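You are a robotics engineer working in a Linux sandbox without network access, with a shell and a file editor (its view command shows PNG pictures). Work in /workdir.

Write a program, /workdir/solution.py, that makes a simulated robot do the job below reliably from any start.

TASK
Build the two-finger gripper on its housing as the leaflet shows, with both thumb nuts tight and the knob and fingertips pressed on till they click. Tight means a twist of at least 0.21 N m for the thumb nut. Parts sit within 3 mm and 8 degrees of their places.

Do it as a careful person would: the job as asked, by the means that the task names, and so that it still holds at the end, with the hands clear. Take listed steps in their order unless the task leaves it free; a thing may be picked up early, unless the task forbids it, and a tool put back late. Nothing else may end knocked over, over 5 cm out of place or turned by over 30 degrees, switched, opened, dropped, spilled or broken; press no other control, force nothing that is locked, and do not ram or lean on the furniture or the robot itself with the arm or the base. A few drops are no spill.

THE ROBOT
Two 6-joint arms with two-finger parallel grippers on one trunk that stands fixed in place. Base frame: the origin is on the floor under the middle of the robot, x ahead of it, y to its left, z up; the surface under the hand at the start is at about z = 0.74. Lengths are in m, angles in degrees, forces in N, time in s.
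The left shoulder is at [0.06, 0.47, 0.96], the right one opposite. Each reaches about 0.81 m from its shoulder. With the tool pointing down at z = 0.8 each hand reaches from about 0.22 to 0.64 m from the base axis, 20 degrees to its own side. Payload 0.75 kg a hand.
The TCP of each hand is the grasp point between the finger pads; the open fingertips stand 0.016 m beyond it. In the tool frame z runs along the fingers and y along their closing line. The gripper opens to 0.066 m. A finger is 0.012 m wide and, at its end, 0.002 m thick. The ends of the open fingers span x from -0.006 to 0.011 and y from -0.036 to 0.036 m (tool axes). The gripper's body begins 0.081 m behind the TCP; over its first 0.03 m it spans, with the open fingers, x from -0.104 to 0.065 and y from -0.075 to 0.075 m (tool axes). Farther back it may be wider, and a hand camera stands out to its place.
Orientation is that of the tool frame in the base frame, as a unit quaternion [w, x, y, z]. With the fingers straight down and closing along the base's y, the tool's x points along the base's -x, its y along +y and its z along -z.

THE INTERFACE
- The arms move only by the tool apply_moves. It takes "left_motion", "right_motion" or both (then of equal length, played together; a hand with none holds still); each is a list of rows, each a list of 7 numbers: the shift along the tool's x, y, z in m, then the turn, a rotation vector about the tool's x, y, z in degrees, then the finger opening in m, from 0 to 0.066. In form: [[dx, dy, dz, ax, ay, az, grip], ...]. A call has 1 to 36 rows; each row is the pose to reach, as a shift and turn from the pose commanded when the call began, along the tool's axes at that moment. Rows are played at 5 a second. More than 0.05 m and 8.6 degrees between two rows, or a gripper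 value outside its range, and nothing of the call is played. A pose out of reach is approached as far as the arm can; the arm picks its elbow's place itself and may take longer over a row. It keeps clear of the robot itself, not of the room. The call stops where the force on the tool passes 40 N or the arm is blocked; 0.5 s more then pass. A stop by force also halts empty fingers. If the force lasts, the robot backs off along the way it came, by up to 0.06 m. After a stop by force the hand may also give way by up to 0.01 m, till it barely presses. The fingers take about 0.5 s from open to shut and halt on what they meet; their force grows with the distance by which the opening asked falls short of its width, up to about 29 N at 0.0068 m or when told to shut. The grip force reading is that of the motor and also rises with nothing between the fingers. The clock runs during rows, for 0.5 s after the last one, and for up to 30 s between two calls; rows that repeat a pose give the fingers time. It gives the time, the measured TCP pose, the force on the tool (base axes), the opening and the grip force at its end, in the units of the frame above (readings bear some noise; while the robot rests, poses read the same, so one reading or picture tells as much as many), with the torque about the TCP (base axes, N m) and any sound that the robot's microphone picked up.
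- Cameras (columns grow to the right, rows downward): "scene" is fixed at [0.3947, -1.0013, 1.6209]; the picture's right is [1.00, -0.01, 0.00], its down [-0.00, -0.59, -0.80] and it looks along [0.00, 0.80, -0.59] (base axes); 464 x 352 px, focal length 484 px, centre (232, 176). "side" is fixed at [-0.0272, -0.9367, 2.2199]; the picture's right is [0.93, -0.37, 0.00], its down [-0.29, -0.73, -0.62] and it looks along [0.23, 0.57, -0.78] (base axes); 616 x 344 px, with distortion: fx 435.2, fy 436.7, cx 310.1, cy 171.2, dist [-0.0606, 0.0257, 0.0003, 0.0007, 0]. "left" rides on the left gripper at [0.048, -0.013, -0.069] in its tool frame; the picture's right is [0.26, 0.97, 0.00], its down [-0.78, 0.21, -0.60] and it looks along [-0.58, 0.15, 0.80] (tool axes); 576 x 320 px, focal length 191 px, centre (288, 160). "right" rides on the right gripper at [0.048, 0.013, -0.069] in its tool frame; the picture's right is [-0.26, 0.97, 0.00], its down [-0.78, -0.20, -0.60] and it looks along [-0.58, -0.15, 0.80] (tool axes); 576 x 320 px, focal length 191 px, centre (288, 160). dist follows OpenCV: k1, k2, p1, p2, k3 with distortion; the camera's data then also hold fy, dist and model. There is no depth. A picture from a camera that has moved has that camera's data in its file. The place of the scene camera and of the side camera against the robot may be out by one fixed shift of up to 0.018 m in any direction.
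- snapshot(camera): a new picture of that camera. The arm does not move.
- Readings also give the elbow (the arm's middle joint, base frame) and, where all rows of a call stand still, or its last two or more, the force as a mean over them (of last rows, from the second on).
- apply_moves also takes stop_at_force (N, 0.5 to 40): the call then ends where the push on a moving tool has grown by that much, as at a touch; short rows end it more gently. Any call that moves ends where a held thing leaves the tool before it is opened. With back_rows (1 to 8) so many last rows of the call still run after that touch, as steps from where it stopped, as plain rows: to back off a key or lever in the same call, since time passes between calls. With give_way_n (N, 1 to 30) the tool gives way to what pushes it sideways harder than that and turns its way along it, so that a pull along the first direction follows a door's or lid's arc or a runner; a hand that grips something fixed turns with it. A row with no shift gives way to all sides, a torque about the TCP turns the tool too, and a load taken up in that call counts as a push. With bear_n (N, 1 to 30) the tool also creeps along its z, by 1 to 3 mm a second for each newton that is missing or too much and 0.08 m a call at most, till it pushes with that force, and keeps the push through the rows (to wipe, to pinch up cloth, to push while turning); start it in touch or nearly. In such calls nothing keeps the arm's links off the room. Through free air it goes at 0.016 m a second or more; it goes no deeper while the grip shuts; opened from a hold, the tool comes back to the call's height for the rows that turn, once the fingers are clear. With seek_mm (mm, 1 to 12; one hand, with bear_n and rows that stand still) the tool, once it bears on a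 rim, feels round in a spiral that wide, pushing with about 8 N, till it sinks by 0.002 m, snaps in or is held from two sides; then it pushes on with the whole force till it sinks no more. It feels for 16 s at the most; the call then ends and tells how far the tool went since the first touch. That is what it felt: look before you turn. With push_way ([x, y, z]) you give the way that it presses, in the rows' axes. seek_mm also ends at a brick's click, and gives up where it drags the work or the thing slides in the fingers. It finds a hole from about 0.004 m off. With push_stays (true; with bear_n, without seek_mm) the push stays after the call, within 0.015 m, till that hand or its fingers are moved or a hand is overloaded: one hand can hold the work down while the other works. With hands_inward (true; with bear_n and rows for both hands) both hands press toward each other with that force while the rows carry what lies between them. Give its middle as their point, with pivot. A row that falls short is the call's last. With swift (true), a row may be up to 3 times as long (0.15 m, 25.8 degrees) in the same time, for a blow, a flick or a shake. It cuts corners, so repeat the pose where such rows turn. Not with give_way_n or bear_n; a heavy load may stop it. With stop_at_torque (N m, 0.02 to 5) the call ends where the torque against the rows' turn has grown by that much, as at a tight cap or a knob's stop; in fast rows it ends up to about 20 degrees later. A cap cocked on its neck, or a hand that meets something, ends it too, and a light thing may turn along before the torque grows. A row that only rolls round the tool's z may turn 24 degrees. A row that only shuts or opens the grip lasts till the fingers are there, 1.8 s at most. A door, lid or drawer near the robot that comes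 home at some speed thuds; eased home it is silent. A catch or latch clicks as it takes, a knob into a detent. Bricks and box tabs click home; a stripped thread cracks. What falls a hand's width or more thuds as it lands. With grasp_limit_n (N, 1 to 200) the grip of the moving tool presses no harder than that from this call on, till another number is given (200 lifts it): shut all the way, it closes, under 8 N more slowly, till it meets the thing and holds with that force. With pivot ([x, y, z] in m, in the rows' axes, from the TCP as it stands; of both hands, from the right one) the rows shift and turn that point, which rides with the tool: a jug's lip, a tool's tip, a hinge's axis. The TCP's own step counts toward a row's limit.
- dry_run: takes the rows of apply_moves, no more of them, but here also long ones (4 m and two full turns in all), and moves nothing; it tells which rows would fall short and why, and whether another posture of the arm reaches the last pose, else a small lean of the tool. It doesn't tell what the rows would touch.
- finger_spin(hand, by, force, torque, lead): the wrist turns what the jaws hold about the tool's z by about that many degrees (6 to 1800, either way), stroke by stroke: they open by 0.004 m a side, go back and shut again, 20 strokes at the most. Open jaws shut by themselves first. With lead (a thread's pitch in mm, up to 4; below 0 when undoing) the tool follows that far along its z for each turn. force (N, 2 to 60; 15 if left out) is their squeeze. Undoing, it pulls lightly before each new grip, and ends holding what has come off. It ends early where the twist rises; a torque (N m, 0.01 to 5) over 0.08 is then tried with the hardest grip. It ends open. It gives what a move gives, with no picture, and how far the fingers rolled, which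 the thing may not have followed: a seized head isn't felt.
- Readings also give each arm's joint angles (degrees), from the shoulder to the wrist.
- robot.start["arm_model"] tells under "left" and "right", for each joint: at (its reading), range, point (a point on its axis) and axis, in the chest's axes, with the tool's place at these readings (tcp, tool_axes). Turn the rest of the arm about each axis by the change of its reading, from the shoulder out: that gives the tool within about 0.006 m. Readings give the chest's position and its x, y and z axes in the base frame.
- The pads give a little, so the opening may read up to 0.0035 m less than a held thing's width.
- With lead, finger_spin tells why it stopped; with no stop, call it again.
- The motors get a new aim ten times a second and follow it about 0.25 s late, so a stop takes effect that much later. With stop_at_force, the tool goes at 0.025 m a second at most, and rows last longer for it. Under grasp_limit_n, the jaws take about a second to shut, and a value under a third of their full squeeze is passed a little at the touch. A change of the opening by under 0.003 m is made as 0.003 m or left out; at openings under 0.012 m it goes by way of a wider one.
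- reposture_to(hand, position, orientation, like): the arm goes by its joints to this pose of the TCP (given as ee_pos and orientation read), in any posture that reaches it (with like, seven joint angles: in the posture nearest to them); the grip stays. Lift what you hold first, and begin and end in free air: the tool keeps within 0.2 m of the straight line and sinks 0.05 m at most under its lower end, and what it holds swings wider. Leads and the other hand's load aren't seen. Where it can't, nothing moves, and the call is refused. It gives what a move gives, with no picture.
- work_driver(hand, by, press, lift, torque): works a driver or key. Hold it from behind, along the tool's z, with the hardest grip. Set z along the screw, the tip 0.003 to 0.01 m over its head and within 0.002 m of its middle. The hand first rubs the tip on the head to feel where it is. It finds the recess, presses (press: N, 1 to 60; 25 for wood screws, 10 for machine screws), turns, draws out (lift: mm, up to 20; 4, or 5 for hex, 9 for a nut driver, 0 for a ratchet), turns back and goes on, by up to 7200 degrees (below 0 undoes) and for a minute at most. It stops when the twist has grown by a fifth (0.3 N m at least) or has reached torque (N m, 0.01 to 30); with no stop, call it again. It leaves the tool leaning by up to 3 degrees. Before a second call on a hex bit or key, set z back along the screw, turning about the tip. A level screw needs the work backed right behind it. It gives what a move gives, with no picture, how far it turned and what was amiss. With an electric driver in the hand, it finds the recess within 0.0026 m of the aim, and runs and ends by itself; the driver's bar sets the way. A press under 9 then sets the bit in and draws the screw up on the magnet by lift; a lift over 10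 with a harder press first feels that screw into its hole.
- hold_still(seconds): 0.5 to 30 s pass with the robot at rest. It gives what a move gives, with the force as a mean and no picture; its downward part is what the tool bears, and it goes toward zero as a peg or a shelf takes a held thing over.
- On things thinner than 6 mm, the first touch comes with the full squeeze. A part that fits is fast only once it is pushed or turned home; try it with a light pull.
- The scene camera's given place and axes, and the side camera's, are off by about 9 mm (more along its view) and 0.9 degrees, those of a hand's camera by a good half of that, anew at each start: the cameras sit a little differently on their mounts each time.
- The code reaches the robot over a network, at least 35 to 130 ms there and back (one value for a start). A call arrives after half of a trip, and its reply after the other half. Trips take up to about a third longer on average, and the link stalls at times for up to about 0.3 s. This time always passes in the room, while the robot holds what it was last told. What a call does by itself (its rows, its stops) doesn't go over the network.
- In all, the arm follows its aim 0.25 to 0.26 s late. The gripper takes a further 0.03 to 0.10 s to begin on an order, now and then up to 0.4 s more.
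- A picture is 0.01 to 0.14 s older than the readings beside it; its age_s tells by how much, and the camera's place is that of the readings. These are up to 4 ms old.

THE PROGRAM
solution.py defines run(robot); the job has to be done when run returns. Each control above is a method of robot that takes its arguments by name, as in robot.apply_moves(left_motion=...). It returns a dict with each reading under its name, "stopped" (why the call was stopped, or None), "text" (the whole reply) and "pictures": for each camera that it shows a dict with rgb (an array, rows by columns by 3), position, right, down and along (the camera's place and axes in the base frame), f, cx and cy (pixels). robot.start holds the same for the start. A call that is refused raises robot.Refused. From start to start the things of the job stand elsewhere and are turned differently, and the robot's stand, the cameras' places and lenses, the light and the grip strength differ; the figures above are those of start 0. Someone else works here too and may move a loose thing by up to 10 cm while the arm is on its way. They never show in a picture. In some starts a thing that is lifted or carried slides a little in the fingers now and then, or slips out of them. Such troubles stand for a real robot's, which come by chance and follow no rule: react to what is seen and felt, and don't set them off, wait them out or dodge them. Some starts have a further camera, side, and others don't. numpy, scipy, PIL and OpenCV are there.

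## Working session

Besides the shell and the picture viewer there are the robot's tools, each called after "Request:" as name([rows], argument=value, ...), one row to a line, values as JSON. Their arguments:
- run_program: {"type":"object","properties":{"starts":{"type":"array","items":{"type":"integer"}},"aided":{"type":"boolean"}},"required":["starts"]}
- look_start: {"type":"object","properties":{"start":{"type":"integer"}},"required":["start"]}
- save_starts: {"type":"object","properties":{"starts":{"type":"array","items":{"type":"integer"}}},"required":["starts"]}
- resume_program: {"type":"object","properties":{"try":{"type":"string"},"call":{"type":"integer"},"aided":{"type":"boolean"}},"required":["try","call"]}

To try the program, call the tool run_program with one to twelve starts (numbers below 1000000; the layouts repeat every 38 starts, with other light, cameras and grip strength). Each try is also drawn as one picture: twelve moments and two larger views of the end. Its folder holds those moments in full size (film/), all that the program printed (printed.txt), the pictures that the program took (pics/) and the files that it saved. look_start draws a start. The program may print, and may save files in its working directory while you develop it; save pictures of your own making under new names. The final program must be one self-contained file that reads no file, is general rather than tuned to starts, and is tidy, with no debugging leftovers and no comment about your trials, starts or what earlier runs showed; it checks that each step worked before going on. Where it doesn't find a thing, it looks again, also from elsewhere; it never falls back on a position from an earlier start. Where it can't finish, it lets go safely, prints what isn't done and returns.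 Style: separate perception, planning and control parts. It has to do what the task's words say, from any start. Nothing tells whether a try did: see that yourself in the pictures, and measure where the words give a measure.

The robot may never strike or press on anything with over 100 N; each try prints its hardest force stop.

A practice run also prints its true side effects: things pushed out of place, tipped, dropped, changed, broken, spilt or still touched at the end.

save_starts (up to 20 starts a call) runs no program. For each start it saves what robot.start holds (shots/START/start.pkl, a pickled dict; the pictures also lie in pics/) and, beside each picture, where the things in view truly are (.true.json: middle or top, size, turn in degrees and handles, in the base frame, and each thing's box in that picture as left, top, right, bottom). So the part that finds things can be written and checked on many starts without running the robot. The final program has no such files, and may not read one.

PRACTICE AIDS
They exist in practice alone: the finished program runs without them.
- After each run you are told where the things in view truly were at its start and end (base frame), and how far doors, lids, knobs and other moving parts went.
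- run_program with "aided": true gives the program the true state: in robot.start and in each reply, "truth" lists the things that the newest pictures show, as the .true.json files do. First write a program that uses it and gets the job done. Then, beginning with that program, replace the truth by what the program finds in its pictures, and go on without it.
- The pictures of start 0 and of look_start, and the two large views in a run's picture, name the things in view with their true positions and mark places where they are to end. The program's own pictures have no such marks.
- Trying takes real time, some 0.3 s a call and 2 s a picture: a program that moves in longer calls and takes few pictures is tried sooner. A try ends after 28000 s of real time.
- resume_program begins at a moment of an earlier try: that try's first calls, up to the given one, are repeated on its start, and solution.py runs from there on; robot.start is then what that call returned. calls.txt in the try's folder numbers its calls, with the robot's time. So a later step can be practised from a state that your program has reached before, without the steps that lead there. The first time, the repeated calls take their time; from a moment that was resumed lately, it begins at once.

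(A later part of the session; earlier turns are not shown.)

```bash
cd /workdir; cat src/a_geometry.py src/c_hand.py src/c_parts.py src/d_kinematics.py
```

```text
import cv2
import numpy as np
from scipy.spatial.transform import Rotation

MM = 1e-3
UP = np.array([0.0, 0.0, 1.0])


# ======================================================================================
# Geometry
# ======================================================================================

def unit(v):
    v = np.asarray(v, float)
    return v / np.maximum(np.linalg.norm(v, axis=-1, keepdims=True), 1e-12)


def turn(vector):
    """Rotation matrix of a rotation vector in radians."""
    return cv2.Rodrigues(np.array(vector, float))[0]


def turn_of(R):
    return Rotation.from_matrix(R[:3, :3]).as_rotvec()


def frame(p=(0, 0, 0), R=None):
    T = np.eye(4)
    T[:3, 3] = p
    if R is not None:
        T[:3, :3] = R
    return T


def about_z(degrees, p=(0, 0, 0)):
    return frame(p, turn(UP * np.radians(degrees)))


def inverse(T):
    return frame(-T[:3, :3].T @ T[:3, 3], T[:3, :3].T)


def carry(T, points):
    return np.asarray(points, float) @ T[:3, :3].T + T[:3, 3]


def twisted(T, twist, centre=(0, 0, 0)):
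    """T shifted by twist[:3] and turned by twist[3:] about centre, all in the outer frame."""
    R = turn(twist[3:])
    return frame(R @ (T[:3, 3] - centre) + centre + twist[:3], R @ T[:3, :3])


def twist_between(A, B, centre):
    """The twist about centre that takes A to B."""
    M = B @ inverse(A)
    return np.r_[carry(M, centre) - centre, turn_of(M)]


def yaw_of(T):
    return np.degrees(np.arctan2(T[1, 0] - T[0, 1], T[0, 0] + T[1, 1]))


def tilt_of(T):
    return np.degrees(np.arccos(np.clip(T[2, 2], -1, 1)))


def wrap(degrees, period=360.0):
    return (degrees + period / 2) % period - period / 2


def cross(a, b):
    a, b = np.asarray(a), np.asarray(b)
    return np.stack([a[..., 1] * b[..., 2] - a[..., 2] * b[..., 1],
                     a[..., 2] * b[..., 0] - a[..., 0] * b[..., 2],
                     a[..., 0] * b[..., 1] - a[..., 1] * b[..., 0]], -1)


# ======================================================================================
# The robot's hand (tool axes, mm)
# ======================================================================================

JAW_TIP = 16.0
# Sections through a finger: z, then from and to in x, then from and to in y beyond the opening.
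JAW_WEDGE = ((-30, -17.6, 18.0, 4.6, 22.0), (JAW_TIP, -1.1, 8.6, 0.0, 2.0))
JAW_ROOT = ((-56, -25, 22, 6.0, 24.0), (-44, -22, 29, 5.0, 24.0), (-33, -18, 27, 4.0, 23.0), (-19, -12, 15.6, 3.0, 18.0))
# Boxes round the rest of the hand: from and to in x, y and z.
HAND_BOXES = ((-24, 24, -76, 76, -112, -79), (-105, -50, -24, 24, -135, -79), (24, 66, -28, 28, -110, -62),
              (-26, 26, -60, 60, -80, -56), (-36, 36, -40, 40, -235, -112))


def jaw_shape(way):
    """A finger as pictures show it; only the long straight edges of its tapering end are searched for."""
    def loft(sections):
        return Solid("black", *[rect(x1 - x0, y1 - y0, z, (x0 + x1) / 2, way * (y0 + y1) / 2) for z, x0, x1, y0, y1 in sections])

    def marked(x, y, z):
        inner = way * y < (JAW_TIP - z) * 0.1 + 0.3
        return (z > -16) & np.where(x > 8, ~inner, inner)

    return Shape(loft(JAW_WEDGE), loft(JAW_ROOT), marked=marked)


JAW, OTHER_JAW = jaw_shape(1), jaw_shape(-1)


def box_points(x0, x1, y0, y1, z0, z1, spacing):
    axes = [np.linspace(a, b, int(np.ceil((b - a) / spacing)) + 1) for a, b in ((x0, x1), (y0, y1), (z0, z1))]
    grid = np.stack(np.meshgrid(*axes), -1).reshape(-1, 3)
    return grid[((grid == grid.min(0)) | (grid == grid.max(0))).any(1)]


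def jaw_points():
    points = []
    for sections, levels in ((JAW_WEDGE, np.arange(JAW_TIP, -20, -4)), (JAW_ROOT, np.arange(-20, -57, -6))):
        table = np.array(sections, float)
        for z in levels:
            x0, x1, y0, y1 = (np.interp(z, table[:, 0], table[:, k]) for k in range(1, 5))
            points.append(box_points(x0, x1, y0, y1, z, z, 4 if z > -20 else 7))
    return np.vstack(points) * MM


JAW_POINTS = jaw_points()
BODY_POINTS = np.vstack([box_points(*box, 14) for box in HAND_BOXES]) * MM


# ======================================================================================
# The kit (each part's own axes are those of the housing once it is fitted; mm)
# ======================================================================================

class Grip:
    """Two opposite faces to hold a part by: their distance, the height of their top and how deep the fingertips go."""

    def __init__(self, width, top, depths, across="y", x=0.0, y=0.0, force=200, cost=0.0):
        self.width, self.top, self.depths, self.x, self.y = width, top, depths, x, y
        self.headings, self.force, self.cost = (0, 180) if across == "y" else (90, -90), force, cost


class Kind:
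    """A sort of thing. It looks and fits the same after a turn by period degrees; 0 stands for round."""

    def __init__(self, name, period, solids, grips=(), marked=None):
        self.name, self.period, self.grips = name, period, grips
        self.shape = Shape(*solids, marked=marked)


def tooth(colour, root, tip, height, pose):
    """A tooth along x; root and tip are each a distance and a width."""
    outline = [(root[0], -root[1] / 2), (tip[0], -tip[1] / 2), (tip[0], tip[1] / 2), (root[0], root[1] / 2)]
    return Solid(colour, *[carry(pose, [(x, y, z) for x, y in outline]) for z in (0, height)])


HOUSING = Kind("housing", 360, [
    block("steel", 190, 99.7, 0, 12.6, corner=4.6),
    block("slate", 150, 56, 24.1, 53.5, corner=4.2, holes=[
        bore(33, 28, 53.5), bore(16.6, 33, 53.5, 29.5), slot(13, 41.3, 33, 53.5, -31),
        bore(10.5, 40, 53.5, 50, -18), bore(10.5, 40, 53.5, -50, 18)]),
    *[cylinder("steel", 7.8, 53.5, 104, x, top=1, sides=16) for x in (63, -63)]])
HOLDER = Kind("washer holder", 360, [
    block("slate", 181.5, 40, 0, 13.4, corner=4, holes=[bore(9.6, 0, 13.4, x) for x in (-22.5, -67.5)]),
    *[cylinder("slate", d, z0, z1, x, sides=16) for x in (22.5, 67.5) for d, z0, z1 in ((17.4, 13.4, 24), (8, 24, 28.5))]])
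BOARD = Kind("driver board", 180, [block("green", 11, 39.8, 0, 32.6)],
             [Grip(11, 33, (9,), "x"), Grip(40, 33, (7,), "y", cost=3)])
CAPACITOR = Kind("capacitor", 0, [cylinder("navy", 15.5, 0, 31.5, sides=24), cylinder("steel", 12, 31, 31.7, sides=24)],
                 [Grip(16, 32, (9,))], marked=lambda x, y, z: np.hypot(x, y) > 7)
MOTOR = Kind("motor", 0, [cylinder("black", 31.8, 0, 7.3), cylinder("steel", 31.8, 7.3, 38.5),
                          cylinder("steel", 5.7, 38.5, 63, top=0.8, sides=16)], [Grip(32, 38.5, (9,))])
PIN = Kind("dowel pin", 0, [cylinder("steel", 10, 0, 26, top=1.2, sides=24)], [Grip(10, 26, (9,))])
GUIDE = Kind("rack guide", 180, [
    block("white", 150, 56, 0, 28.9, corner=4, holes=[slot(78.7, 46.8, 16.8, 28.9), bore(8.4, 0, 28.9, 63), bore(8.4, 0, 28.9, -63)]),
    *[block("white", 21.5, 3.1, 16.8, 23.9, -28.6 * way, 10 * way) for way in (1, -1)]], [Grip(56, 29, (14,))])
PINION = Kind("pinion", 360 / 14, [
    cylinder("brass", 23.4, 0, 11.6), cylinder("brass", 11.9, 11.6, 40, top=1.2, sides=24),
    *[tooth("brass", (11.4, 2.0), (15.8, 0.7), 11, about_z(90 + k * 360 / 14)) for k in range(14)]], [Grip(12, 40, (15, 11))])
RACK = Kind("rack", 360, [
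    block("steel", 70, 6.9, 0, 11.9, 0, 19.65), block("steel", 14.1, 9.2, 0, 11.9, 28, 11.6),
    block("steel", 14.1, 14.1, 0, 40, 28, 0, top=1.5),
    *[tooth("steel", (0, 4.2), (4, 1.6), 11.9, about_z(-90, (2 * np.pi * (k - 4.5), 16.25, 0))) for k in range(8)]],
    [Grip(14, 40, (17, 12), "x", 28), Grip(14, 40, (17, 12), "y", 28)])
COVER = Kind("cover", 180, [block("blue", 150, 56, 0, 8.2, corner=4, holes=[
    bore(17.6, 0, 8.2), *[bore(9, 0, 8.2, x) for x in (63, -63)], *[slot(24.3, 15.7, 0, 8.2, x) for x in (28, -28)]])],
    [Grip(56, 9, (7,))])
BUSH = Kind("guide bush", 0, [cylinder("black", 16.6, 0, 7.8), cylinder("black", 21.8, 7.8, 16.6, holes=[bore(12.6, 7.8, 16.6)])],
            [Grip(22, 17, (7,))])
KNOB = Kind("knob", 0, [cylinder("red", 21.8, 0, 12)], [Grip(22, 13, (9,))])
WASHER = Kind("washer", 0, [cylinder("steel", 22.8, 0, 3.9, holes=[bore(9.4, 0, 3.9)])], [Grip(23, 4, (4.5, 3.0))])
NUT = Kind("thumb nut", 0, [cylinder("black", 18.6, 0, 12.1), cylinder("black", 26.9, 12.1, 23.8, holes=[bore(10, 12.1, 23.8)])],
           [Grip(27, 24, (10,))])
FINGER = Kind("finger", 360, [
    block("steel", 22, 22.6, 0, 21.5), Solid("steel", rect(21.3, 20.1, 21.5), rect(14.1, 20, 52, -10.1)),
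    block("steel", 8.2, 14, 52, 65, -10.1, top=1.2)],
    [Grip(20, 52, (14,), "y", -7), Grip(8, 65, (11,), "x", -10, cost=2)])
FINGERTIP = Kind("fingertip", 180, [block("orange", 14, 21, 0, 21, corner=2.4)],
                 [Grip(14, 21.5, (13,), "x"), Grip(21, 21.5, (13,), "y")])

PEGS = [about_z(0, (x * MM, 0, 24 * MM)) for x in (22.5, 67.5)]
LEAFLET_WIDTH = 424
LEAFLET = Shape(Solid("white", rect(210, LEAFLET_WIDTH + 10, 0, 101), rect(20, LEAFLET_WIDTH + 10, 272, 156)), spacing=50)
PLATFORM = Shape(block("black", 100, 1100, 31, 95, 126), spacing=50)
# What may stand on the table, for as long as nothing has been seen.
UNSEEN = Shape(block("white", 600, 1300, 0, 108, 480), Solid("white", rect(200, 900, 0, 680), rect(50, 900, 270, 755)), spacing=200)


class Seat:
    """A part's place on the housing, and the height above it at which the part first engages.

    how: "slide" goes in and may be felt into its hole, "set" goes on without that, "drop" is let go just above its place,
    "click" is pressed on and "screw" is screwed on. on is the seat of a sliding part that carries this one.
    """

    def __init__(self, kind, x, y, z, entry, how="slide", yaw=0.0, on=None):
        self.kind, self.local, self.how, self.on = kind, about_z(yaw, np.array([x, y, z]) * MM), how, on
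        self.entry, self.release = entry * MM, {"drop": 4, "screw": 6.4}.get(how, 0) * MM


RACK_SEATS = [Seat(RACK, 0, 0, 71.3, 13, yaw=yaw) for yaw in (0, 180)]
FINGER_SEATS = [Seat(FINGER, 28 * way, 0, 93, 18, "set", 90 - 90 * way, on) for way, on in zip((1, -1), RACK_SEATS)]
SEATS = [
    Seat(BOARD, -31, 0, 33.8, 20), Seat(CAPACITOR, 29.5, 0, 34, 20), Seat(MOTOR, 0, 0, 27.6, 26),
    Seat(PIN, 50, -18, 41, 13), Seat(PIN, -50, 18, 41, 13),
    Seat(GUIDE, 0, 0, 54.3, 50), Seat(PINION, 0, 0, 71.3, 20), *RACK_SEATS,
    Seat(COVER, 0, 0, 84, 27), Seat(BUSH, 0, 0, 85, 26), Seat(KNOB, 0, 0, 103.3, 8, "click"),
    *[Seat(WASHER, x, 0, 92.3, 12, "drop") for x in (63, -63)], *[Seat(NUT, x, 0, 96.1, 8, "screw") for x in (63, -63)],
    *FINGER_SEATS, *[Seat(FINGERTIP, 17.9 * way, 0, 145, 13, "click", on=on) for way, on in zip((1, -1), FINGER_SEATS)]]
# The loose things, those first that are easiest to tell from the others.
INVENTORY = [COVER, HOLDER, GUIDE, FINGERTIP, FINGERTIP, KNOB, NUT, NUT, BOARD, CAPACITOR, PINION, BUSH,
             RACK, RACK, MOTOR, FINGER, FINGER, PIN, PIN]
THREAD_PITCH = 1.25 * MM


# ======================================================================================
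# Kinematics (joint angles in degrees, signed alike for both arms)
# ======================================================================================

TABLE = 0.74
SHOULDERS = {"left": np.array([0.06, 0.47, 0.96]), "right": np.array([0.06, -0.47, 0.96])}
UPPER_ARM, FOREARM, HAND_LENGTH = np.array([0.06, 0.0, 0.3]), 0.3, 0.1997
JOINT_LOW = np.array([-110.0, -95.0, 11.3, -165.0, 15.0, -170.0])
JOINT_HIGH = np.array([110.0, 66.0, 170.0, 165.0, 122.0, 170.0])
TOOL_DOWN = np.diag([-1.0, 1.0, -1.0])
FULL_OPENING = 0.066


def axis_turn(axis, degrees):
    a = np.radians(degrees)
    R = np.zeros(np.shape(a) + (3, 3))
    i, j = (axis + 1) % 3, (axis + 2) % 3
    R[..., axis, axis] = 1
    R[..., i, i] = R[..., j, j] = np.cos(a)
    R[..., j, i] = np.sin(a)
    R[..., i, j] = -np.sin(a)
    return R


def chain(side, q):
    """The tool's pose, and a point and the direction of each joint's axis. q may hold many postures."""
    q = np.asarray(q, float)
    R, p = np.eye(3), np.broadcast_to(SHOULDERS[side], q.shape[:-1] + (3,))
    points, axes = [], []
    for k, (axis, link) in enumerate(zip((2, 1, 1, 2, 1, 2), (0 * UP, UPPER_ARM, FOREARM * UP, 0 * UP, 0 * UP, HAND_LENGTH * UP))):
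        R = R @ axis_turn(axis, q[..., k])
        points.append(p)
        axes.append(R[..., axis])
        p = p + R @ link
    T = np.zeros(q.shape[:-1] + (4, 4))
    T[..., :3, :3], T[..., :3, 3], T[..., 3, 3] = R, p, 1
    return T, np.stack(points, -2), np.stack(axes, -2)


def forward(side, q):
    return chain(side, q)[0]


def jacobian(side, q, centre):
    """Twist of the tool about centre for each radian of each joint."""
    _, points, axes = chain(side, q)
    return np.hstack([cross(axes, centre - points), axes]).T


def wrist_distance(side, T):
    return np.linalg.norm(T[..., :3, 3] - HAND_LENGTH * T[..., :3, 2] - SHOULDERS[side], axis=-1)


def backward(side, T):
    """Joint angles for a tool pose, elbow up. Out of reach, the arm stretches toward it."""
    w = T[..., :3, 3] - HAND_LENGTH * T[..., :3, 2] - SHOULDERS[side]
    upper, kink = np.linalg.norm(UPPER_ARM), np.arctan2(UPPER_ARM[0], UPPER_ARM[2])
    bend = np.arccos(np.clip(((w ** 2).sum(-1) - upper ** 2 - FOREARM ** 2) / (2 * upper * FOREARM), -1, 1))
    waist = np.degrees(np.arctan2(w[..., 1], w[..., 0]))
    shoulder = np.degrees(np.arctan2(np.hypot(w[..., 0], w[..., 1]), w[..., 2]) - kink
                          - np.arctan2(FOREARM * np.sin(bend), upper + FOREARM * np.cos(bend)))
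    elbow = np.degrees(bend + kink)
    M = np.swapaxes(axis_turn(2, waist) @ axis_turn(1, shoulder + elbow), -1, -2) @ T[..., :3, :3]
    wrist = np.degrees([np.arctan2(M[..., 1, 2], M[..., 0, 2]), np.arccos(np.clip(M[..., 2, 2], -1, 1)),
                        np.arctan2(M[..., 2, 1], -M[..., 2, 0])])
    return np.stack([waist, shoulder, elbow, *wrist], -1)


def leaning(heading, lean):
    """Orientation of a tool that points down and leans toward a heading; its fingers close level."""
    return axis_turn(2, heading) @ axis_turn(1, -np.asarray(lean, float)) @ TOOL_DOWN


def raised(T, height):
    return frame(UP * height) @ T
```

```bash
cd /workdir; cat src/g_planning.py src/g_planning2.py src/g_planning3.py
```

```text
# ======================================================================================
# Planning: room for the hand
# ======================================================================================

REACH = 0.592
BODY_MARGIN = 7 * MM


def hand_points(opening):
    """Points on the hand in the tool's frame, and the margin that each needs."""
    jaw = JAW_POINTS + [0, opening / 2, 0]
    points = np.vstack([jaw, jaw * [1, -1, 1], BODY_POINTS])
    return points, np.r_[np.tile(np.clip(-0.06 * jaw[:, 2], 0, 1), 2), np.full(len(BODY_POINTS), BODY_MARGIN)]


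class Obstacles:
    """The table and the solids that stand on it, for telling how near the hand comes to them."""

    def __init__(self, bodies):
        self.bodies, self.solids = bodies, []
        for shape, T in bodies:
            for solid in shape.solids:
                if solid.radius > 7.5 * MM:
                    corners, normals = carry(T, solid.corners), solid.normals @ T[:3, :3].T
                    self.solids.append((corners.min(0), corners.max(0), normals, solid.offsets + normals @ T[:3, 3]))

    def level_distance(self, places):
        """How far places on the table lie from the box round the nearest body."""
        distance = np.full(len(places), np.inf)
        for shape, T in self.bodies:
            box = cv2.boxPoints(cv2.minAreaRect(carry(T, shape.corners)[:, :2].astype(np.float32)))
            sides = unit(box[[1, 3]] - box[0])
            beyond = np.abs((places - box.mean(0)) @ sides.T) - np.linalg.norm(box[[1, 3]] - box[0], axis=1) / 2
            distance = np.minimum(distance, np.linalg.norm(np.maximum(beyond, 0), axis=1))
        return distance

    def clearance(self, poses, points, margins=0.0, enough=0.02):
        """The least gap, up to enough, that points on the tool leave in any of the tool's poses."""
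        poses = np.reshape(poses, (-1, 4, 4))
        X = (points @ poses[:, :3, :3].transpose(0, 2, 1) + poses[:, None, :3, 3]).reshape(-1, 3)
        margins = np.tile(margins * np.ones(len(points)), len(poses))
        gap, slack = min(enough, (X[:, 2] - margins).min() - TABLE), enough + margins.max()
        order = np.argsort(X[:, 2])
        X, margins = X[order], margins[order]
        low, high = X.min(0), X.max(0)
        for first, last, normals, offsets in self.solids:
            if (first - slack > high).any() or (last + slack < low).any():
                continue
            below = X[:np.searchsorted(X[:, 2], last[2] + slack)]
            near = np.flatnonzero(((below > first - slack) & (below < last + slack)).all(1))
            if len(near):
                gap = min(gap, ((X[near] @ normals.T - offsets).max(1) - margins[near]).min())
        return gap


def reachable(side, T, spare=0.0):
    q = backward(side, T)
    return (wrist_distance(side, T) < REACH - spare) & ((q > JOINT_LOW) & (q < JOINT_HIGH)).all(-1)


def drawn_in(side, T, height, pull):
    """T lifted to at least that height and drawn toward the shoulder by pull, or more where reach demands it."""
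    T = raised(T, max(height - T[2, 3], 0))
    wrist = T[:3, 3] - HAND_LENGTH * T[:3, 2] - SHOULDERS[side]
    out = np.hypot(*wrist[:2])
    wanted = max(min(out - pull, np.sqrt(max((REACH - 0.01) ** 2 - wrist[2] ** 2, 0))), min(out, 0.22))
    return frame(np.r_[wrist[:2] * (wanted / out - 1), 0]) @ T


def joint_steps(side, start, end, fast):
    """Postures evenly between two, each step short enough for one row."""
    poses = forward(side, np.linspace(start, end, 13))
    shift = np.linalg.norm(np.diff(poses[:, :3, 3], axis=0), axis=1).max() * 12
    angle = np.degrees(np.arccos(np.clip(((poses[1:, :3, :3] * poses[:-1, :3, :3]).sum((1, 2)) - 1) / 2, -1, 1))).max() * 12
    count = int(max(shift / 0.04, angle / (18 if fast else 7))) + 1
    return list(np.linspace(start, end, count + 1)[1:])


def plan_route(side, start, goal, obstacles, points, margins):
    """Postures from one tool pose to another, over whatever stands between. None if there is no way."""
    ends = backward(side, np.array([start, goal]))
    need = min(12 * MM, obstacles.clearance([start, goal], points, margins) - 2 * MM)
    for height, pull in ((0, 0), (0.87, 0), (0.91, 0), (0.95, 0), (0.95, 0.06), (1.0, 0.06), (1.0, 0.14), (1.06, 0.2)):
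        stops = [ends[0]] + [backward(side, drawn_in(side, T, height, pull)) for T in (start, goal) if height] + [ends[1]]
        legs = [joint_steps(side, a, b, False) if np.abs(a - b).max() > 0.2 else [] for a, b in zip(stops, stops[1:])]
        across = legs[len(legs) // 2][1:-1]
        if not any(legs):
            return [ends[1]]
        if obstacles.clearance(forward(side, sum(legs, [])), points, margins) >= need and (
                not across or obstacles.clearance(forward(side, across), points, margins) >= 18 * MM):
            return [q for a, b in zip(stops, stops[1:]) if np.abs(a - b).max() > 0.2 for q in joint_steps(side, a, b, True)]
    return None


# ======================================================================================
# Planning: how to hold a part
# ======================================================================================

LEANS = (0, 8, -8, 15, -15, 22, -22, 29, -29, 36, -36)
PAD = np.array([3.7, 0.0, 11.0]) * MM
HOVER = 30 * MM


class Hold:
    """A tool pose in a part's frame, the fingers closing across one of its grips."""

    def __init__(self, grip, heading, lean, depth):
        self.grip, self.lean, self.width = grip, lean, grip.width * MM
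        R = leaning(heading, lean)
        drop = (JAW_TIP * MM - PAD[2]) * np.cos(np.radians(lean)) + 4.8 * MM * abs(np.sin(np.radians(lean)))
        self.local = frame(np.array([grip.x, grip.y, grip.top - depth]) * MM + drop * UP - R @ PAD, R)
        self.cost = grip.cost + (lean / 12) ** 2 + 0.3 * (lean < 0) + 0.4 * (grip.depths[0] - depth)

    def opening(self, gap):
        return min(self.width + 2 * gap, FULL_OPENING)


def holds_of(kind):
    return [Hold(grip, heading, lean, depth) for grip in kind.grips for depth in grip.depths for lean in LEANS
            for heading in (grip.headings if kind.period > 180 else grip.headings[:1])]


def alike(kind, T):
    """The poses that can't be told from T."""
    step = kind.period or 15
    return np.array([T @ about_z(a) for a in np.arange(0, 359, step)])


def posture_cost(side, tools, rise):
    """How awkward tool poses are, with room to rise above them; infinite where they can't be reached."""
    cost = np.zeros(len(tools))
    for T in (tools, raised(tools, rise)):
        q = backward(side, T)
        limit = np.minimum(q - JOINT_LOW, JOINT_HIGH - q)[:, [0, 1, 3, 4, 5]].min(1)
        spare = REACH - wrist_distance(side, T)
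        now = 3 * np.clip(1 - spare / 0.04, 0, 1) ** 2 + 3 * np.clip(1 - limit / 20, 0, 1) ** 2 + (q[:, 3] / 60) ** 2 + (q[:, 5] / 150) ** 2
        cost = np.maximum(cost, np.where((spare > 0) & (limit > 3) & (q[:, 2] < JOINT_HIGH[2] - 5), now, np.inf))
    return cost


def best_stance(side, hold, poses, obstacles, gap, rise, bound=np.inf):
    """Of a part's alike poses, the one at which a hold is best taken or let go, and its cost."""
    tools = poses @ hold.local
    costs = posture_cost(side, tools, rise)
    points, margins = hand_points(hold.opening(gap))
    best = bound, None
    for k in np.argsort(costs):
        if costs[k] >= best[0]:
            break
        room = obstacles.clearance([raised(tools[k], h) for h in (0, 0.012, 0.03)], points, margins, 5 * MM)
        cost = costs[k] + 0.25 * (5 - room / MM) ** 2
        if room > 0.7 * MM and cost < best[0]:
            best = cost, poses[k]
    return best if best[1] is not None else (np.inf, None)


class Transfer:
    """One arm taking a part with one hold from one pose to another."""

    def __init__(self, cost, side, hold, start, goal):
        self.cost, self.side, self.hold, self.start, self.goal = cost, side, hold, start, goal


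def plan_transfer(kind, starts, goals, rise, obstacles, failed=()):
    """The best single transfer from any of the starts to any of the goals, or None. It shuns the likes of those that failed."""
    best, bound = None, np.inf
    for hold in sorted(holds_of(kind), key=lambda h: h.cost):
        for side in SHOULDERS:
            cost = hold.cost + 2 * sum((old.side, old.hold.lean) == (side, hold.lean) for old in failed)
            if posture_cost(side, goals @ hold.local, rise).min() + cost >= bound:
                continue
            take, start = best_stance(side, hold, starts, obstacles, 6 * MM, HOVER, bound - cost)
            if start is not None:
                put, goal = best_stance(side, hold, goals, obstacles, 2.5 * MM, rise, bound - cost - take)
                if goal is not None:
                    bound = cost + take + put
                    best = Transfer(bound, side, hold, start, goal)
    return best


def free_spots(kind, obstacles, table):
    """Places on the table where a part can stand and be turned any way, and the room round each."""
    reach = np.linalg.norm(kind.shape.corners[:, :2], axis=1).max()
    grid = level_grid(max(0.24, table[0] + reach + 0.02 if table else 0.3), 0.56, -0.42, 0.42, 0.02).reshape(-1, 3) + TABLE * UP
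    room = obstacles.level_distance(grid[:, :2]) - reach
    return grid[room > 12 * MM], room[room > 12 * MM]


def plan_set_down(side, hold, spots, obstacles):
    """A roomy place, and a way round, for standing a held part on the table. None if there is none."""
    places, room = spots
    poses = np.array([about_z(yaw, place) for place in places for yaw in range(0, 360, 30)]).reshape(-1, 4, 4)
    costs = posture_cost(side, poses @ hold.local, HOVER) + np.repeat(
        6 * np.clip(1 - room / 0.07, 0, 1) ** 2 + 4 * np.linalg.norm(places[:, :2] - [0.4, 0], axis=1), 12)
    for k in np.argsort(costs)[:300:3]:
        if best_stance(side, hold, poses[k:k + 1], obstacles, 6 * MM, HOVER)[1] is not None:
            return poses[k]
    return None


def plan_removal(kind, starts, spots, obstacles):
    """A transfer of a part to a roomy place, or None."""
    takes = [(cost + hold.cost, side, hold, start) for hold in holds_of(kind) for side in SHOULDERS
             for cost, start in [best_stance(side, hold, starts, obstacles, 6 * MM, HOVER)] if start is not None]
    for cost, side, hold, start in sorted(takes, key=lambda t: t[0])[:6]:
        goal = plan_set_down(side, hold, spots, obstacles)
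        if goal is not None:
            return Transfer(cost, side, hold, start, goal)
    return None


def plan_press(top, obstacles):
    """The arm, its tool pose and the point of its shut fingers for pressing straight down on a point. None if there is none."""
    options = []
    for lean in LEANS:
        point = np.array([3.7 + 4.8 * np.sign(lean), 0, JAW_TIP]) * MM
        tools = np.array([frame(top - R @ point, R) for R in (leaning(heading, lean) for heading in range(0, 360, 15))])
        for side in SHOULDERS:
            options += [(cost + (lean / 10) ** 2, side, T, point) for cost, T in zip(posture_cost(side, tools, HOVER), tools)]
    for cost, side, T, point in sorted(options, key=lambda o: o[0]):
        if np.isfinite(cost) and obstacles.clearance(T, *hand_points(0)) > 3 * MM:
            return side, T, point
    return None


def plan_staging(kind, starts, spots, goals, rise, obstacles):
    """Two transfers by way of a spot on the table: their cost and both of them, or None."""
    places, room = spots
    holds = holds_of(kind)
    step = kind.period or 360
    yaws = np.array([about_z(a) for a in np.arange(0, 359, 15)])

    def best_holds(poses, gap, height):
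        found = []
        for side in SHOULDERS:
            options, bound = [], np.inf
            for hold in sorted(holds, key=lambda h: h.cost):
                cost, pose = best_stance(side, hold, poses, obstacles, gap, height, bound - hold.cost)
                if pose is not None:
                    options.append((cost + 2 * hold.cost, side, hold, pose))
                    bound = min(bound, cost + hold.cost + 4)
            found += sorted(options, key=lambda o: o[0])[:4]
        return found

    def spot_costs(side, hold):
        poses = np.tile(yaws, (len(places), 1, 1, 1))
        poses[..., :3, 3] = places[:, None]
        costs = posture_cost(side, (poses @ hold.local).reshape(-1, 4, 4), HOVER).reshape(len(places), -1)
        turns = max(int(round(step / 15)), 1) if kind.period > 90 else 1
        return np.tile(costs.reshape(len(places), -1, turns).min(1), len(yaws) // turns)

    takes, puts = best_holds(starts, 6 * MM, HOVER), best_holds(goals, 2.5 * MM, rise)
    crowding = 4 * np.clip(1 - room / 0.05, 0, 1)[:, None] ** 2
    tables = {id(o): spot_costs(o[1], o[2]) for o in takes + puts}
    options = []
    for take in takes:
        for put in puts:
            total = take[0] + put[0] + tables[id(take)] + tables[id(put)] + crowding
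            for place in np.argsort(total.min(1))[:40:4]:
                options.append((total[place].min(), take, put, frame(places[place]) @ yaws[total[place].argmin()]))
    for cost, take, put, pose in sorted([o for o in options if np.isfinite(o[0])], key=lambda o: o[0])[:60]:
        (_, down), (_, up) = (best_stance(o[1], o[2], alike(kind, pose), obstacles, 6 * MM, HOVER) for o in (take, put))
        if down is not None and up is not None:
            return cost, Transfer(take[0], take[1], take[2], take[3], down), Transfer(put[0], put[1], put[2], up, put[3])
    return None


# ======================================================================================
# Planning: where to look from, and how to turn a nut
# ======================================================================================

# The left hand's x, y, heading and lean for a sweep of the table; the right hand's are mirrored.
SWEEP = ((0.26, 0.44, -90, -20), (0.26, 0.35, -90, -20), (0.32, 0.36, -60, -20), (0.42, 0.36, 0, -20), (0.5, 0.36, 0, -20),
         (0.5, 0.28, -30, -20), (0.54, 0.28, -60, -10), (0.54, 0.2, -60, 0), (0.5, 0.12, 0, 10), (0.42, 0.1, -40, -5),
         (0.34, 0.06, 10, -20), (0.3, 0.01, 0, -20), (0.3, 0.14, -30, -20))


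def sweep_poses(side, height, swing):
    way = 1 if side == "left" else -1
    poses = [frame([x, way * y, height], leaning(way * (heading + swing), lean)) for x, y, heading, lean in SWEEP]
    return [T for T in poses if reachable(side, T)]


def viewpoints(point, distance, count, obstacles, outlines):
    """Of the arms with these outlines, the one that looks at a point best, and tool poses that face it from different sides."""
    looks = [(heading, lean) for heading in range(-180, 180, 30) for lean in (-15, 0, 15, 30, 42)]
    poses = np.array([frame(point - distance * R[:, 2], R) for R in (leaning(*look) for look in looks)])
    headings, leans = np.array(looks, float).T
    best = np.inf, None, []
    for side, outline in outlines.items():
        costs, chosen, total = posture_cost(side, poses, 0.01) + (leans / 20) ** 2, [], 0.0
        while len(chosen) < count and np.isfinite(costs.min()):
            k = costs.argmin()
            if obstacles.clearance(poses[k], *outline) > 12 * MM:
                chosen, total = chosen + [k], total + costs[k]
                costs += 12 * np.exp(-(wrap(headings - headings[k]) / 40) ** 2)
            costs[k] = np.inf
        total += 30 * (count - len(chosen))
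        if total < best[0]:
            best = total, side, sorted(poses[chosen], key=lambda T: backward(side, T)[5])
    return best[1:]


class Strokes:
    """The headings through which one hand, leaning by so much, can carry a nut round clockwise."""

    GAP = 7 * MM

    def __init__(self, side, lean, headings):
        self.side, self.lean, self.headings = side, lean, headings
        self.hold = Hold(NUT.grips[0], 0, lean, 11)

    def tool(self, nut, heading, firm=False):
        """An upright hand has the nut on its roll axis, unless the grip is to be firm."""
        return nut @ about_z(heading) @ self.hold.local @ frame([0 if self.lean else PAD[0] - (3 if firm else 0.5) * MM, 0, 0])

    def heading(self, nut, tool):
        return yaw_of((inverse(nut) @ tool)[:3, :3] @ leaning(0, self.lean).T)


def plan_strokes(nut, obstacles):
    """The strokes that screw a nut down soonest, or None."""
    best = -np.inf, None
    for lean in (0, 8, 15, 22, 29, 36, 43):
        for side in SHOULDERS:
            strokes = Strokes(side, lean, np.arange(360, -361, -8.0))
            tools = np.array([strokes.tool(nut, heading) for heading in strokes.headings])
            q, outline = backward(side, tools), hand_points(strokes.hold.opening(Strokes.GAP))
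            free = (reachable(side, tools, 4 * MM) & reachable(side, raised(tools, 25 * MM))
                    & (np.abs(q[:, 3]) < 70) & (np.abs(q[:, 5]) < 160))
            for k in np.flatnonzero(free):
                free[k] = obstacles.clearance([tools[k], raised(tools[k], -6 * MM)], *outline, 5 * MM) > 1.5 * MM
            ends = np.flatnonzero(np.diff(np.r_[0, free, 0]))
            for first, last in zip(ends[::2], ends[1::2]):
                spare = max(last - first - (12 if lean else 37), 0)
                run = slice(first + spare // 2, last - (spare + 1) // 2)
                tight = np.clip(1 - (REACH - wrist_distance(side, tools[run]).max()) / 0.03, 0, 1)
                score = 8 * (last - first - spare) - 0.6 * lean - 15 * tight + 30 * (lean == 0)
                if last - first > 3 and score > best[0]:
                    best = score, Strokes(side, lean, strokes.headings[run])
    return best[1]
```

```bash
cd /workdir; cat src/e_vision.py
```

```text
# ======================================================================================
# Perception: pictures and edges
# ======================================================================================

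def picture_pose(picture):
    u, _, v = np.linalg.svd(np.array([picture["right"], picture["down"], picture["along"]], float).T)
    return frame(picture["position"], u @ v)


class View:
    """One picture of a hand camera, with the arm's readings and the camera's best known pose."""

    def __init__(self, picture, arm):
        self.arm, self.q, self.opening, self.read_pose = arm, arm.q.copy(), arm.opening, arm.read_pose
        self.rgb = np.asarray(picture["rgb"])[..., :3]
        self.size = np.array(self.rgb.shape[1::-1])
        self.focal, self.centre = picture["f"], np.array([picture["cx"], picture["cy"]]) - 0.5
        white = max(float(np.percentile(self.rgb[::4, ::4].max(2), 85)), 40.0)
        self.tones = cv2.GaussianBlur((self.rgb.astype(np.float32) * (0.9 / white)) ** 0.6, (0, 0), 0.6)
        self.refresh()

    def refresh(self):
        self.tool = self.arm.corrected(self.q, self.read_pose)
        self.T = self.tool @ self.arm.mount
        self.eye = self.T[:3, 3]

    def project(self, points):
        P = (points - self.eye) @ self.T[:3, :3]
        return P[..., :2] / np.maximum(P[..., 2:], 1e-3) * self.focal + self.centre

    def contains(self, pixels, margin=3):
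        return ((pixels > margin) & (pixels < self.size - 1 - margin)).all(-1)

    def rays(self, pixels):
        flat = (np.asarray(pixels, float) - self.centre) / self.focal
        return np.concatenate([flat, np.ones(flat.shape[:-1] + (1,))], -1) @ self.T[:3, :3].T

    def on_level(self, pixels, z):
        rays = self.rays(pixels)
        return self.eye + rays * ((z - self.eye[2]) / np.minimum(rays[..., 2:], -1e-3))

    def jaws(self):
        return [(JAW, self.tool @ about_z(0, (0, self.opening / 2, 0))),
                (OTHER_JAW, self.tool @ about_z(0, (0, -self.opening / 2, 0)))]


def hidden_by(eye, points, bodies, grow):
    """Which points are hidden from the eye by one of the bodies, each a shape and its pose."""
    hidden = np.zeros(len(points), bool)
    if not len(points):
        return hidden
    ways = unit(points - eye)
    axis = unit(ways.mean(0))
    spread, far = np.arccos(np.clip((ways @ axis).min(), -1, 1)), np.linalg.norm(points - eye, axis=1).max()
    for shape, T in bodies:
        offset = carry(T, shape.middle) - eye
        distance, radius = np.linalg.norm(offset), shape.radius + grow
        if distance > radius and (distance - radius > far or np.arccos(np.clip(offset @ axis / distance, -1, 1))
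                                  > spread + np.arcsin(radius / distance)):
            continue
        back, open_ = inverse(T), np.flatnonzero(~hidden)
        hidden[open_] = shape.hides(carry(back, eye), carry(back, points[open_]), grow)
    return hidden


def visible_samples(view, shape, T, bodies):
    """The edge samples of a shape that show in a view."""
    eye = carry(inverse(T), view.eye)
    chosen = np.flatnonzero(shape.outline(eye)[0] & shape.marked)
    chosen = chosen[view.contains(view.project(carry(T, shape.points[chosen])))]
    chosen = chosen[~shape.hides(eye, shape.points[chosen])]
    return chosen[~hidden_by(view.eye, carry(T, shape.points[chosen]), bodies, 0.6 * MM)]


class Probe:
    """The picture's edges across each visible edge sample of a posed shape."""

    def __init__(self, view, shape, T, chosen, reach):
        self.chosen = chosen
        self.points = carry(T, shape.points[chosen])
        self.pixels = view.project(self.points)
        along = (view.project(self.points + 0.01 * shape.steps[chosen] @ T[:3, :3].T) - self.pixels) * 100
        self.weights = np.minimum(np.linalg.norm(along, axis=1) / 2.5, 1)
        along = unit(along)
        self.across = np.c_[-along[:, 1], along[:, 0]]
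        P = (self.points - view.eye) @ view.T[:3, :3]
        slope = np.c_[self.across, -(self.across * P[:, :2]).sum(1) / P[:, 2]] * (view.focal / P[:, 2:])
        self.slope = slope @ view.T[:3, :3].T
        offsets = np.arange(-reach - 1, reach + 1.01, 0.5)
        lines = self.pixels[:, None] + self.across[:, None] * offsets[:, None]
        profile = sum(cv2.remap(view.tones, (lines + k * along[:, None]).astype(np.float32), None, cv2.INTER_LINEAR,
                                borderMode=cv2.BORDER_REPLICATE) for k in (-0.8, 0, 0.8)) / 3
        change = np.linalg.norm(profile[:, 2:] - profile[:, :-2], axis=2)
        before, at, after = change[:, :-2], change[:, 1:-1], change[:, 2:]
        peaks = np.where((at > before) & (at >= after), at, 0)
        best = np.argsort(-peaks, 1)[:, :4]
        before, at, after, peaks = (np.take_along_axis(a, best, 1) for a in (before, at, after, peaks))
        self.found = offsets[2:-2][best] + (peaks > 0) * 0.25 * (before - after) / np.minimum(before - 2 * at + after, -1e-9)
        self.strength = peaks ** 2 / (peaks ** 2 + 0.05 ** 2) * np.minimum(1, 1.5 * peaks / (peaks[:, :1] + 1e-6))

    def rates(self, centre):
        """Pixels that each sample moves across its edge for a twist of the shape about centre."""
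        return np.c_[self.slope, cross(self.points - centre, self.slope)]

    def match(self, shift, sigma):
        """For samples moved by shift: where their edges lie, and how far that is trusted."""
        likely = self.strength * np.exp(-0.5 * ((self.found - shift[:, None]) / sigma) ** 2)
        total = likely.sum(1)
        return ((likely * self.found).sum(1) / (total + 1e-9),
                self.weights * (self.strength * likely).sum(1) / (total + 0.15))


# ======================================================================================
# Perception: one filter for the arms' calibration and the poses of all things
# ======================================================================================

def spread(shift, angle):
    """Six standard deviations from mm and degrees, each one number or three."""
    return np.r_[np.ones(3) * shift * MM, np.ones(3) * np.radians(angle)]


def twist_map(R, origin, centre):
    """Turns a twist about origin in the axes R into a twist about centre in the base frame."""
    M = np.zeros((6, 6))
    M[:3, :3] = M[3:, 3:] = R
    M[:3, 3:] = cross(R.T, centre - origin).T
    return M


class Thing:
    """A part or fixture. Its pose is kept against its parent: the table (None), an arm or another thing."""

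    def __init__(self, kind, slot):
        self.kind, self.shape, self.slot = kind, kind.shape, slot
        self.parent, self.local, self.lost = None, np.eye(4), True
        self.least, self.rim, self.clicked = 0.42, 0.0, False

    def gone(self):
        return self.lost or isinstance(self.parent, Thing) and self.parent.gone()

    def middle(self):
        return carry(self.pose(), self.shape.middle)

    def pose(self, view=None):
        if self.parent is None:
            return self.local
        return (view.tool if view and view.arm is self.parent else self.parent.pose()) @ self.local


class Fit:
    """How well a thing's edges agreed with a picture."""

    def __init__(self, seen=0.0, quality=0.0):
        self.seen, self.quality = seen, quality


class Scene:
    """Keeps the things' poses and the arms' calibration, with their joint covariance."""

    SCALES = ((40, 18.0), (24, 10.0), (14, 5.0), (7, 2.5), (4, 1.2), (3, 0.8))
    JOINT_DOUBT = np.radians([1.2, 1.0, 1.0, 2.5, 1.5, 2.5])
    JOINT_DRIFT = np.radians([0.01, 0.02, 0.03, 0.04, 0.04, 0.03])
    JOINT_FLEX = np.radians([0.07, 0.12, 0.16, 0.18, 0.2, 0.14])

    def __init__(self, arms):
        self.arms, self.things = arms, []
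        self.fixtures, self.table = [(PLATFORM, frame(TABLE * UP))], None
        self.slots = {arm: np.arange(18).reshape(3, 6) + 18 * k for k, arm in enumerate(arms)}
        self.P = np.diag(np.tile(np.r_[self.JOINT_DOUBT, self.JOINT_FLEX, spread(4.5, 0.6)], len(arms)) ** 2)
        self.last_posture = {arm: arm.q.copy() for arm in arms}

    def add(self, kind):
        """A new thing, lost until it is given a pose."""
        self.things.append(Thing(kind, np.arange(6) + len(self.P)))
        self.P = np.pad(self.P, (0, 6))
        return self.things[-1]

    def standing(self, but=()):
        """Shapes and poses of the things that no hand holds."""
        return [(t.shape, t.pose()) for t in self.things if not t.gone() and t not in but and t.parent not in self.arms]

    def put(self, thing, parent, local, doubt):
        """Sets a thing's pose anew."""
        thing.parent, thing.local, thing.lost = parent, local, False
        self.P[thing.slot], self.P[:, thing.slot] = 0, 0
        self.loosen(thing, doubt)

    def loosen(self, thing, doubt, axes=np.eye(3)):
        """Allows for a thing having moved; axes are those of the doubt in its parent's frame."""
        M = twist_map(axes, 0 * UP, 0 * UP) * doubt
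        self.P[np.ix_(thing.slot, thing.slot)] += M @ M.T

    def hand_over(self, thing, parent):
        """Gives a thing another parent where it stands."""
        pose, base = thing.pose(), parent.pose() if parent else np.eye(4)
        F = np.eye(len(self.P))
        F[thing.slot] = twist_map(base[:3, :3].T, 0 * UP, 0 * UP) @ (self.motion(thing, pose[:3, 3]) - self.motion(parent, pose[:3, 3]))
        self.P = F @ self.P @ F.T
        thing.parent, thing.local = parent, inverse(base) @ pose

    def with_load(self, thing):
        """A thing's shape together with that of the parts that it carries."""
        load = [solid.moved(t.local) for t in self.things if t.parent is thing and not t.lost for solid in t.shape.solids]
        return Shape(*thing.shape.solids, *load) if load else thing.shape

    def motion(self, body, centre, view=None):
        """The twist of a thing or an arm's tool about centre for each entry of the state."""
        M = np.zeros((6, len(self.P)))
        if isinstance(body, Thing):
            M = self.motion(body.parent, centre, view)
            pose = body.pose(view)
            M[:, body.slot] = twist_map(pose[:3, :3] @ body.local[:3, :3].T, pose[:3, 3], centre)
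        elif body is not None:
            q = view.q if view and view.arm is body else body.q
            M[:, self.slots[body][:2].ravel()] = np.tile(jacobian(body.side, q + body.offsets, centre), 2)
        return M

    def shift(self, x):
        for arm, (bias, flex, mount) in self.slots.items():
            arm.offsets, arm.flex = arm.offsets + np.degrees(x[bias] + x[flex]), arm.flex + np.degrees(x[flex])
            arm.mount = twisted(arm.mount, x[mount], arm.mount[:3, 3])
        for thing in self.things:
            thing.local = twisted(thing.local, x[thing.slot], thing.local[:3, 3])

    def pin(self, thing, error, doubt):
        """Takes in that a thing's pose in the base frame lacks the twist error, known to within doubt."""
        A = self.motion(thing, thing.pose()[:3, 3])
        gain = self.P @ A.T @ np.linalg.inv(A @ self.P @ A.T + np.diag(doubt ** 2))
        self.shift(gain @ error)
        self.P = self.P - gain @ A @ self.P
        self.P = (self.P + self.P.T) / 2

    def sight(self, thing, pose, view):
        """Stands a thing on the table where a view shows it, as unsure of that as of the camera's pose."""
        yaw = 4 if thing.kind.period or 45 < tilt_of(pose) < 135 else 0.01
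        self.put(thing, None, pose, spread([30, 30, 0.05], [0.02, 0.02, 3 * yaw]))
        A = (self.motion(thing, pose[:3, 3]) - self.motion(view.arm, pose[:3, 3], view))[[0, 1, 5]]
        self.P = self.P - self.P @ A.T @ np.linalg.solve(A @ self.P @ A.T + np.diag(spread(2, yaw)[[0, 1, 5]] ** 2), A @ self.P)

    def bodies(self, view, but=None):
        return [(t.shape, t.pose(view)) for t in self.things if t is not but and not t.gone()] + view.jaws()

    def _model(self, view, targets):
        """For the targets' twists against the camera: their poses, Jacobian and what the state leaves unexplained."""
        poses = [target.pose(view) if isinstance(target, Thing) else view.jaws()[target][1] for target in targets]
        shapes = [target.shape if isinstance(target, Thing) else view.jaws()[target][0] for target in targets]
        A, wobble, noise, centres = [], [], np.zeros((6 * len(targets),) * 2), []
        for k, (target, shape, pose) in enumerate(zip(targets, shapes, poses)):
            body = target if isinstance(target, Thing) else view.arm
            centre = carry(pose, shape.middle)
            camera = self.motion(view.arm, centre, view)
            camera[:, self.slots[view.arm][2]] = twist_map(view.tool[:3, :3], view.eye, centre)
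            A.append(self.motion(body, centre, view) - camera)
            rides = body is view.arm or body.parent is view.arm
            wobble.append(twist_map(np.eye(3), view.tool[:3, 3], centre) * spread(0.12, 0.04) * (not rides))
            distance, ray = np.linalg.norm(centre - view.eye), unit(centre - view.eye)
            blur = 0.25 * distance / view.focal + 0.05 * MM
            block = np.diag(np.repeat([blur, blur / shape.radius], 3) ** 2)
            block[:3, :3] += np.outer(ray, ray) * (1.2 * blur * distance / shape.radius) ** 2
            noise[6 * k:6 * k + 6, 6 * k:6 * k + 6] = block
            centres.append(centre)
        wobble = np.vstack(wobble)
        return shapes, poses, centres, np.vstack(A), noise + wobble @ wobble.T

    def _fit(self, view, targets):
        """Fits the targets from coarse to fine; moves the state and returns what it takes to finish or undo that."""
        moved, extra = np.zeros(len(self.P)), np.zeros((len(targets), 6))
        fits, probes = [Fit() for _ in targets], [None] * len(targets)
        scales = None
        while scales is None or scales:
            view.refresh()
            shapes, poses, centres, A, noise = self._model(view, targets)
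            S = A @ self.P @ A.T + noise
            if scales is None:
                doubts = [view.focal * np.sqrt(np.trace(S[6 * k:6 * k + 3, 6 * k:6 * k + 3]) / 3 + np.trace(
                    S[6 * k + 3:6 * k + 6, 6 * k + 3:6 * k + 6]) * shapes[k].radius ** 2 / 12) / np.linalg.norm(c - view.eye)
                    for k, c in enumerate(centres)]
                scales = [s for s in self.SCALES if s[1] <= max(1.6 * max(doubts), 1.3)] + [self.SCALES[-1]]
            reach, sigma = scales.pop(0)
            rates = []
            for k, target in enumerate(targets):
                pose, probes[k] = twisted(poses[k], extra[k], centres[k]), None
                if sigma <= max(2.5 * doubts[k], 2.5):
                    others = [b for b in self.bodies(view, target) if b[0] is not shapes[k] or isinstance(target, Thing)]
                    chosen = visible_samples(view, shapes[k], pose, others)
                    if len(chosen) >= 6:
                        probes[k] = Probe(view, shapes[k], pose, chosen[::2] if sigma > 2 and len(chosen) > 150 else chosen, reach)
                rates.append(probes[k] and probes[k].rates(centres[k]))
            prior, r = np.linalg.inv(S), extra.copy()
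            for _ in range(6):
                H, b = prior.copy(), -prior @ A @ moved
                for k, (probe, J) in enumerate(zip(probes, rates)):
                    if probe:
                        found, weight = probe.match(J @ (r[k] - extra[k]), sigma)
                        fits[k] = Fit(probe.weights.sum(), weight.sum() / probe.weights.sum())
                        weighted = J.T * (weight * 0.35 / sigma ** 2)
                        H[6 * k:6 * k + 6, 6 * k:6 * k + 6] += weighted @ J
                        b[6 * k:6 * k + 6] += weighted @ (found + J @ extra[k])
                    else:
                        fits[k] = Fit()
                r = np.linalg.solve(H, b).reshape(-1, 6)
            pull = prior @ (r.ravel() + A @ moved)
            step = self.P @ A.T @ pull - moved
            self.shift(step)
            moved, extra = moved + step, (noise @ pull).reshape(-1, 6)
        gain = self.P @ A.T
        return fits, self.P - gain @ (prior - prior @ np.linalg.solve(H, prior)) @ gain.T

    def state(self):
        return ([(a.offsets, a.flex, a.mount) for a in self.arms], [(t.parent, t.local, t.lost) for t in self.things],
                self.P.copy(), dict(self.last_posture))

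    def restore(self, state):
        for arm, calibration in zip(self.arms, state[0]):
            arm.offsets, arm.flex, arm.mount = calibration
        for thing, (parent, local, lost) in zip(self.things, state[1]):
            thing.parent, thing.local, thing.lost = parent, local, lost
        self.P, self.last_posture = state[2].copy(), dict(state[3])

    def in_view(self, view, within):
        near = [t for t in self.things if not t.gone() and t.parent not in [a for a in self.arms if a is not view.arm]]
        middles = [carry(t.pose(view), t.shape.middle) for t in near]
        return [t for t, m in zip(near, middles) if np.linalg.norm(m - view.eye) < within + 2 * t.shape.radius
                and view.contains(view.project(m), -view.focal * t.shape.radius / np.linalg.norm(m - view.eye))]

    def follow(self, arm, q):
        """Lets what was learnt of an arm's flex in one posture fade on the way to another."""
        travel = np.abs(q - self.last_posture[arm]).sum() + 1
        self.last_posture[arm] = q
        keep, (bias, flex, _) = np.exp(-travel / 50), self.slots[arm]
        arm.offsets, arm.flex = arm.offsets - (1 - keep) * arm.flex, keep * arm.flex
        self.P[flex] *= keep
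        self.P[:, flex] *= keep
        self.P[flex, flex] += (1 - keep ** 2) * self.JOINT_FLEX ** 2
        self.P[bias, bias] += self.JOINT_DRIFT ** 2 * travel / 60

    def observe(self, view, things=None):
        """Takes a picture in. Things that don't fit it are left as they were. Returns the fit of each."""
        self.follow(view.arm, view.q)
        view.refresh()
        targets = [0, 1] + list(self.in_view(view, 0.28) if things is None else things)
        before, results = self.state(), {}
        while targets:
            fits, P = self._fit(view, targets)
            results.update(zip(targets, fits))
            good = [t for t, fit in zip(targets, fits) if fit.quality >= getattr(t, "least", 0.42) or not fit.seen]
            if len(good) == len(targets):
                self.P = (P + P.T) / 2
                break
            self.restore(before)
            targets = [t for t in good if results[t].seen]
        view.refresh()
        return results
```

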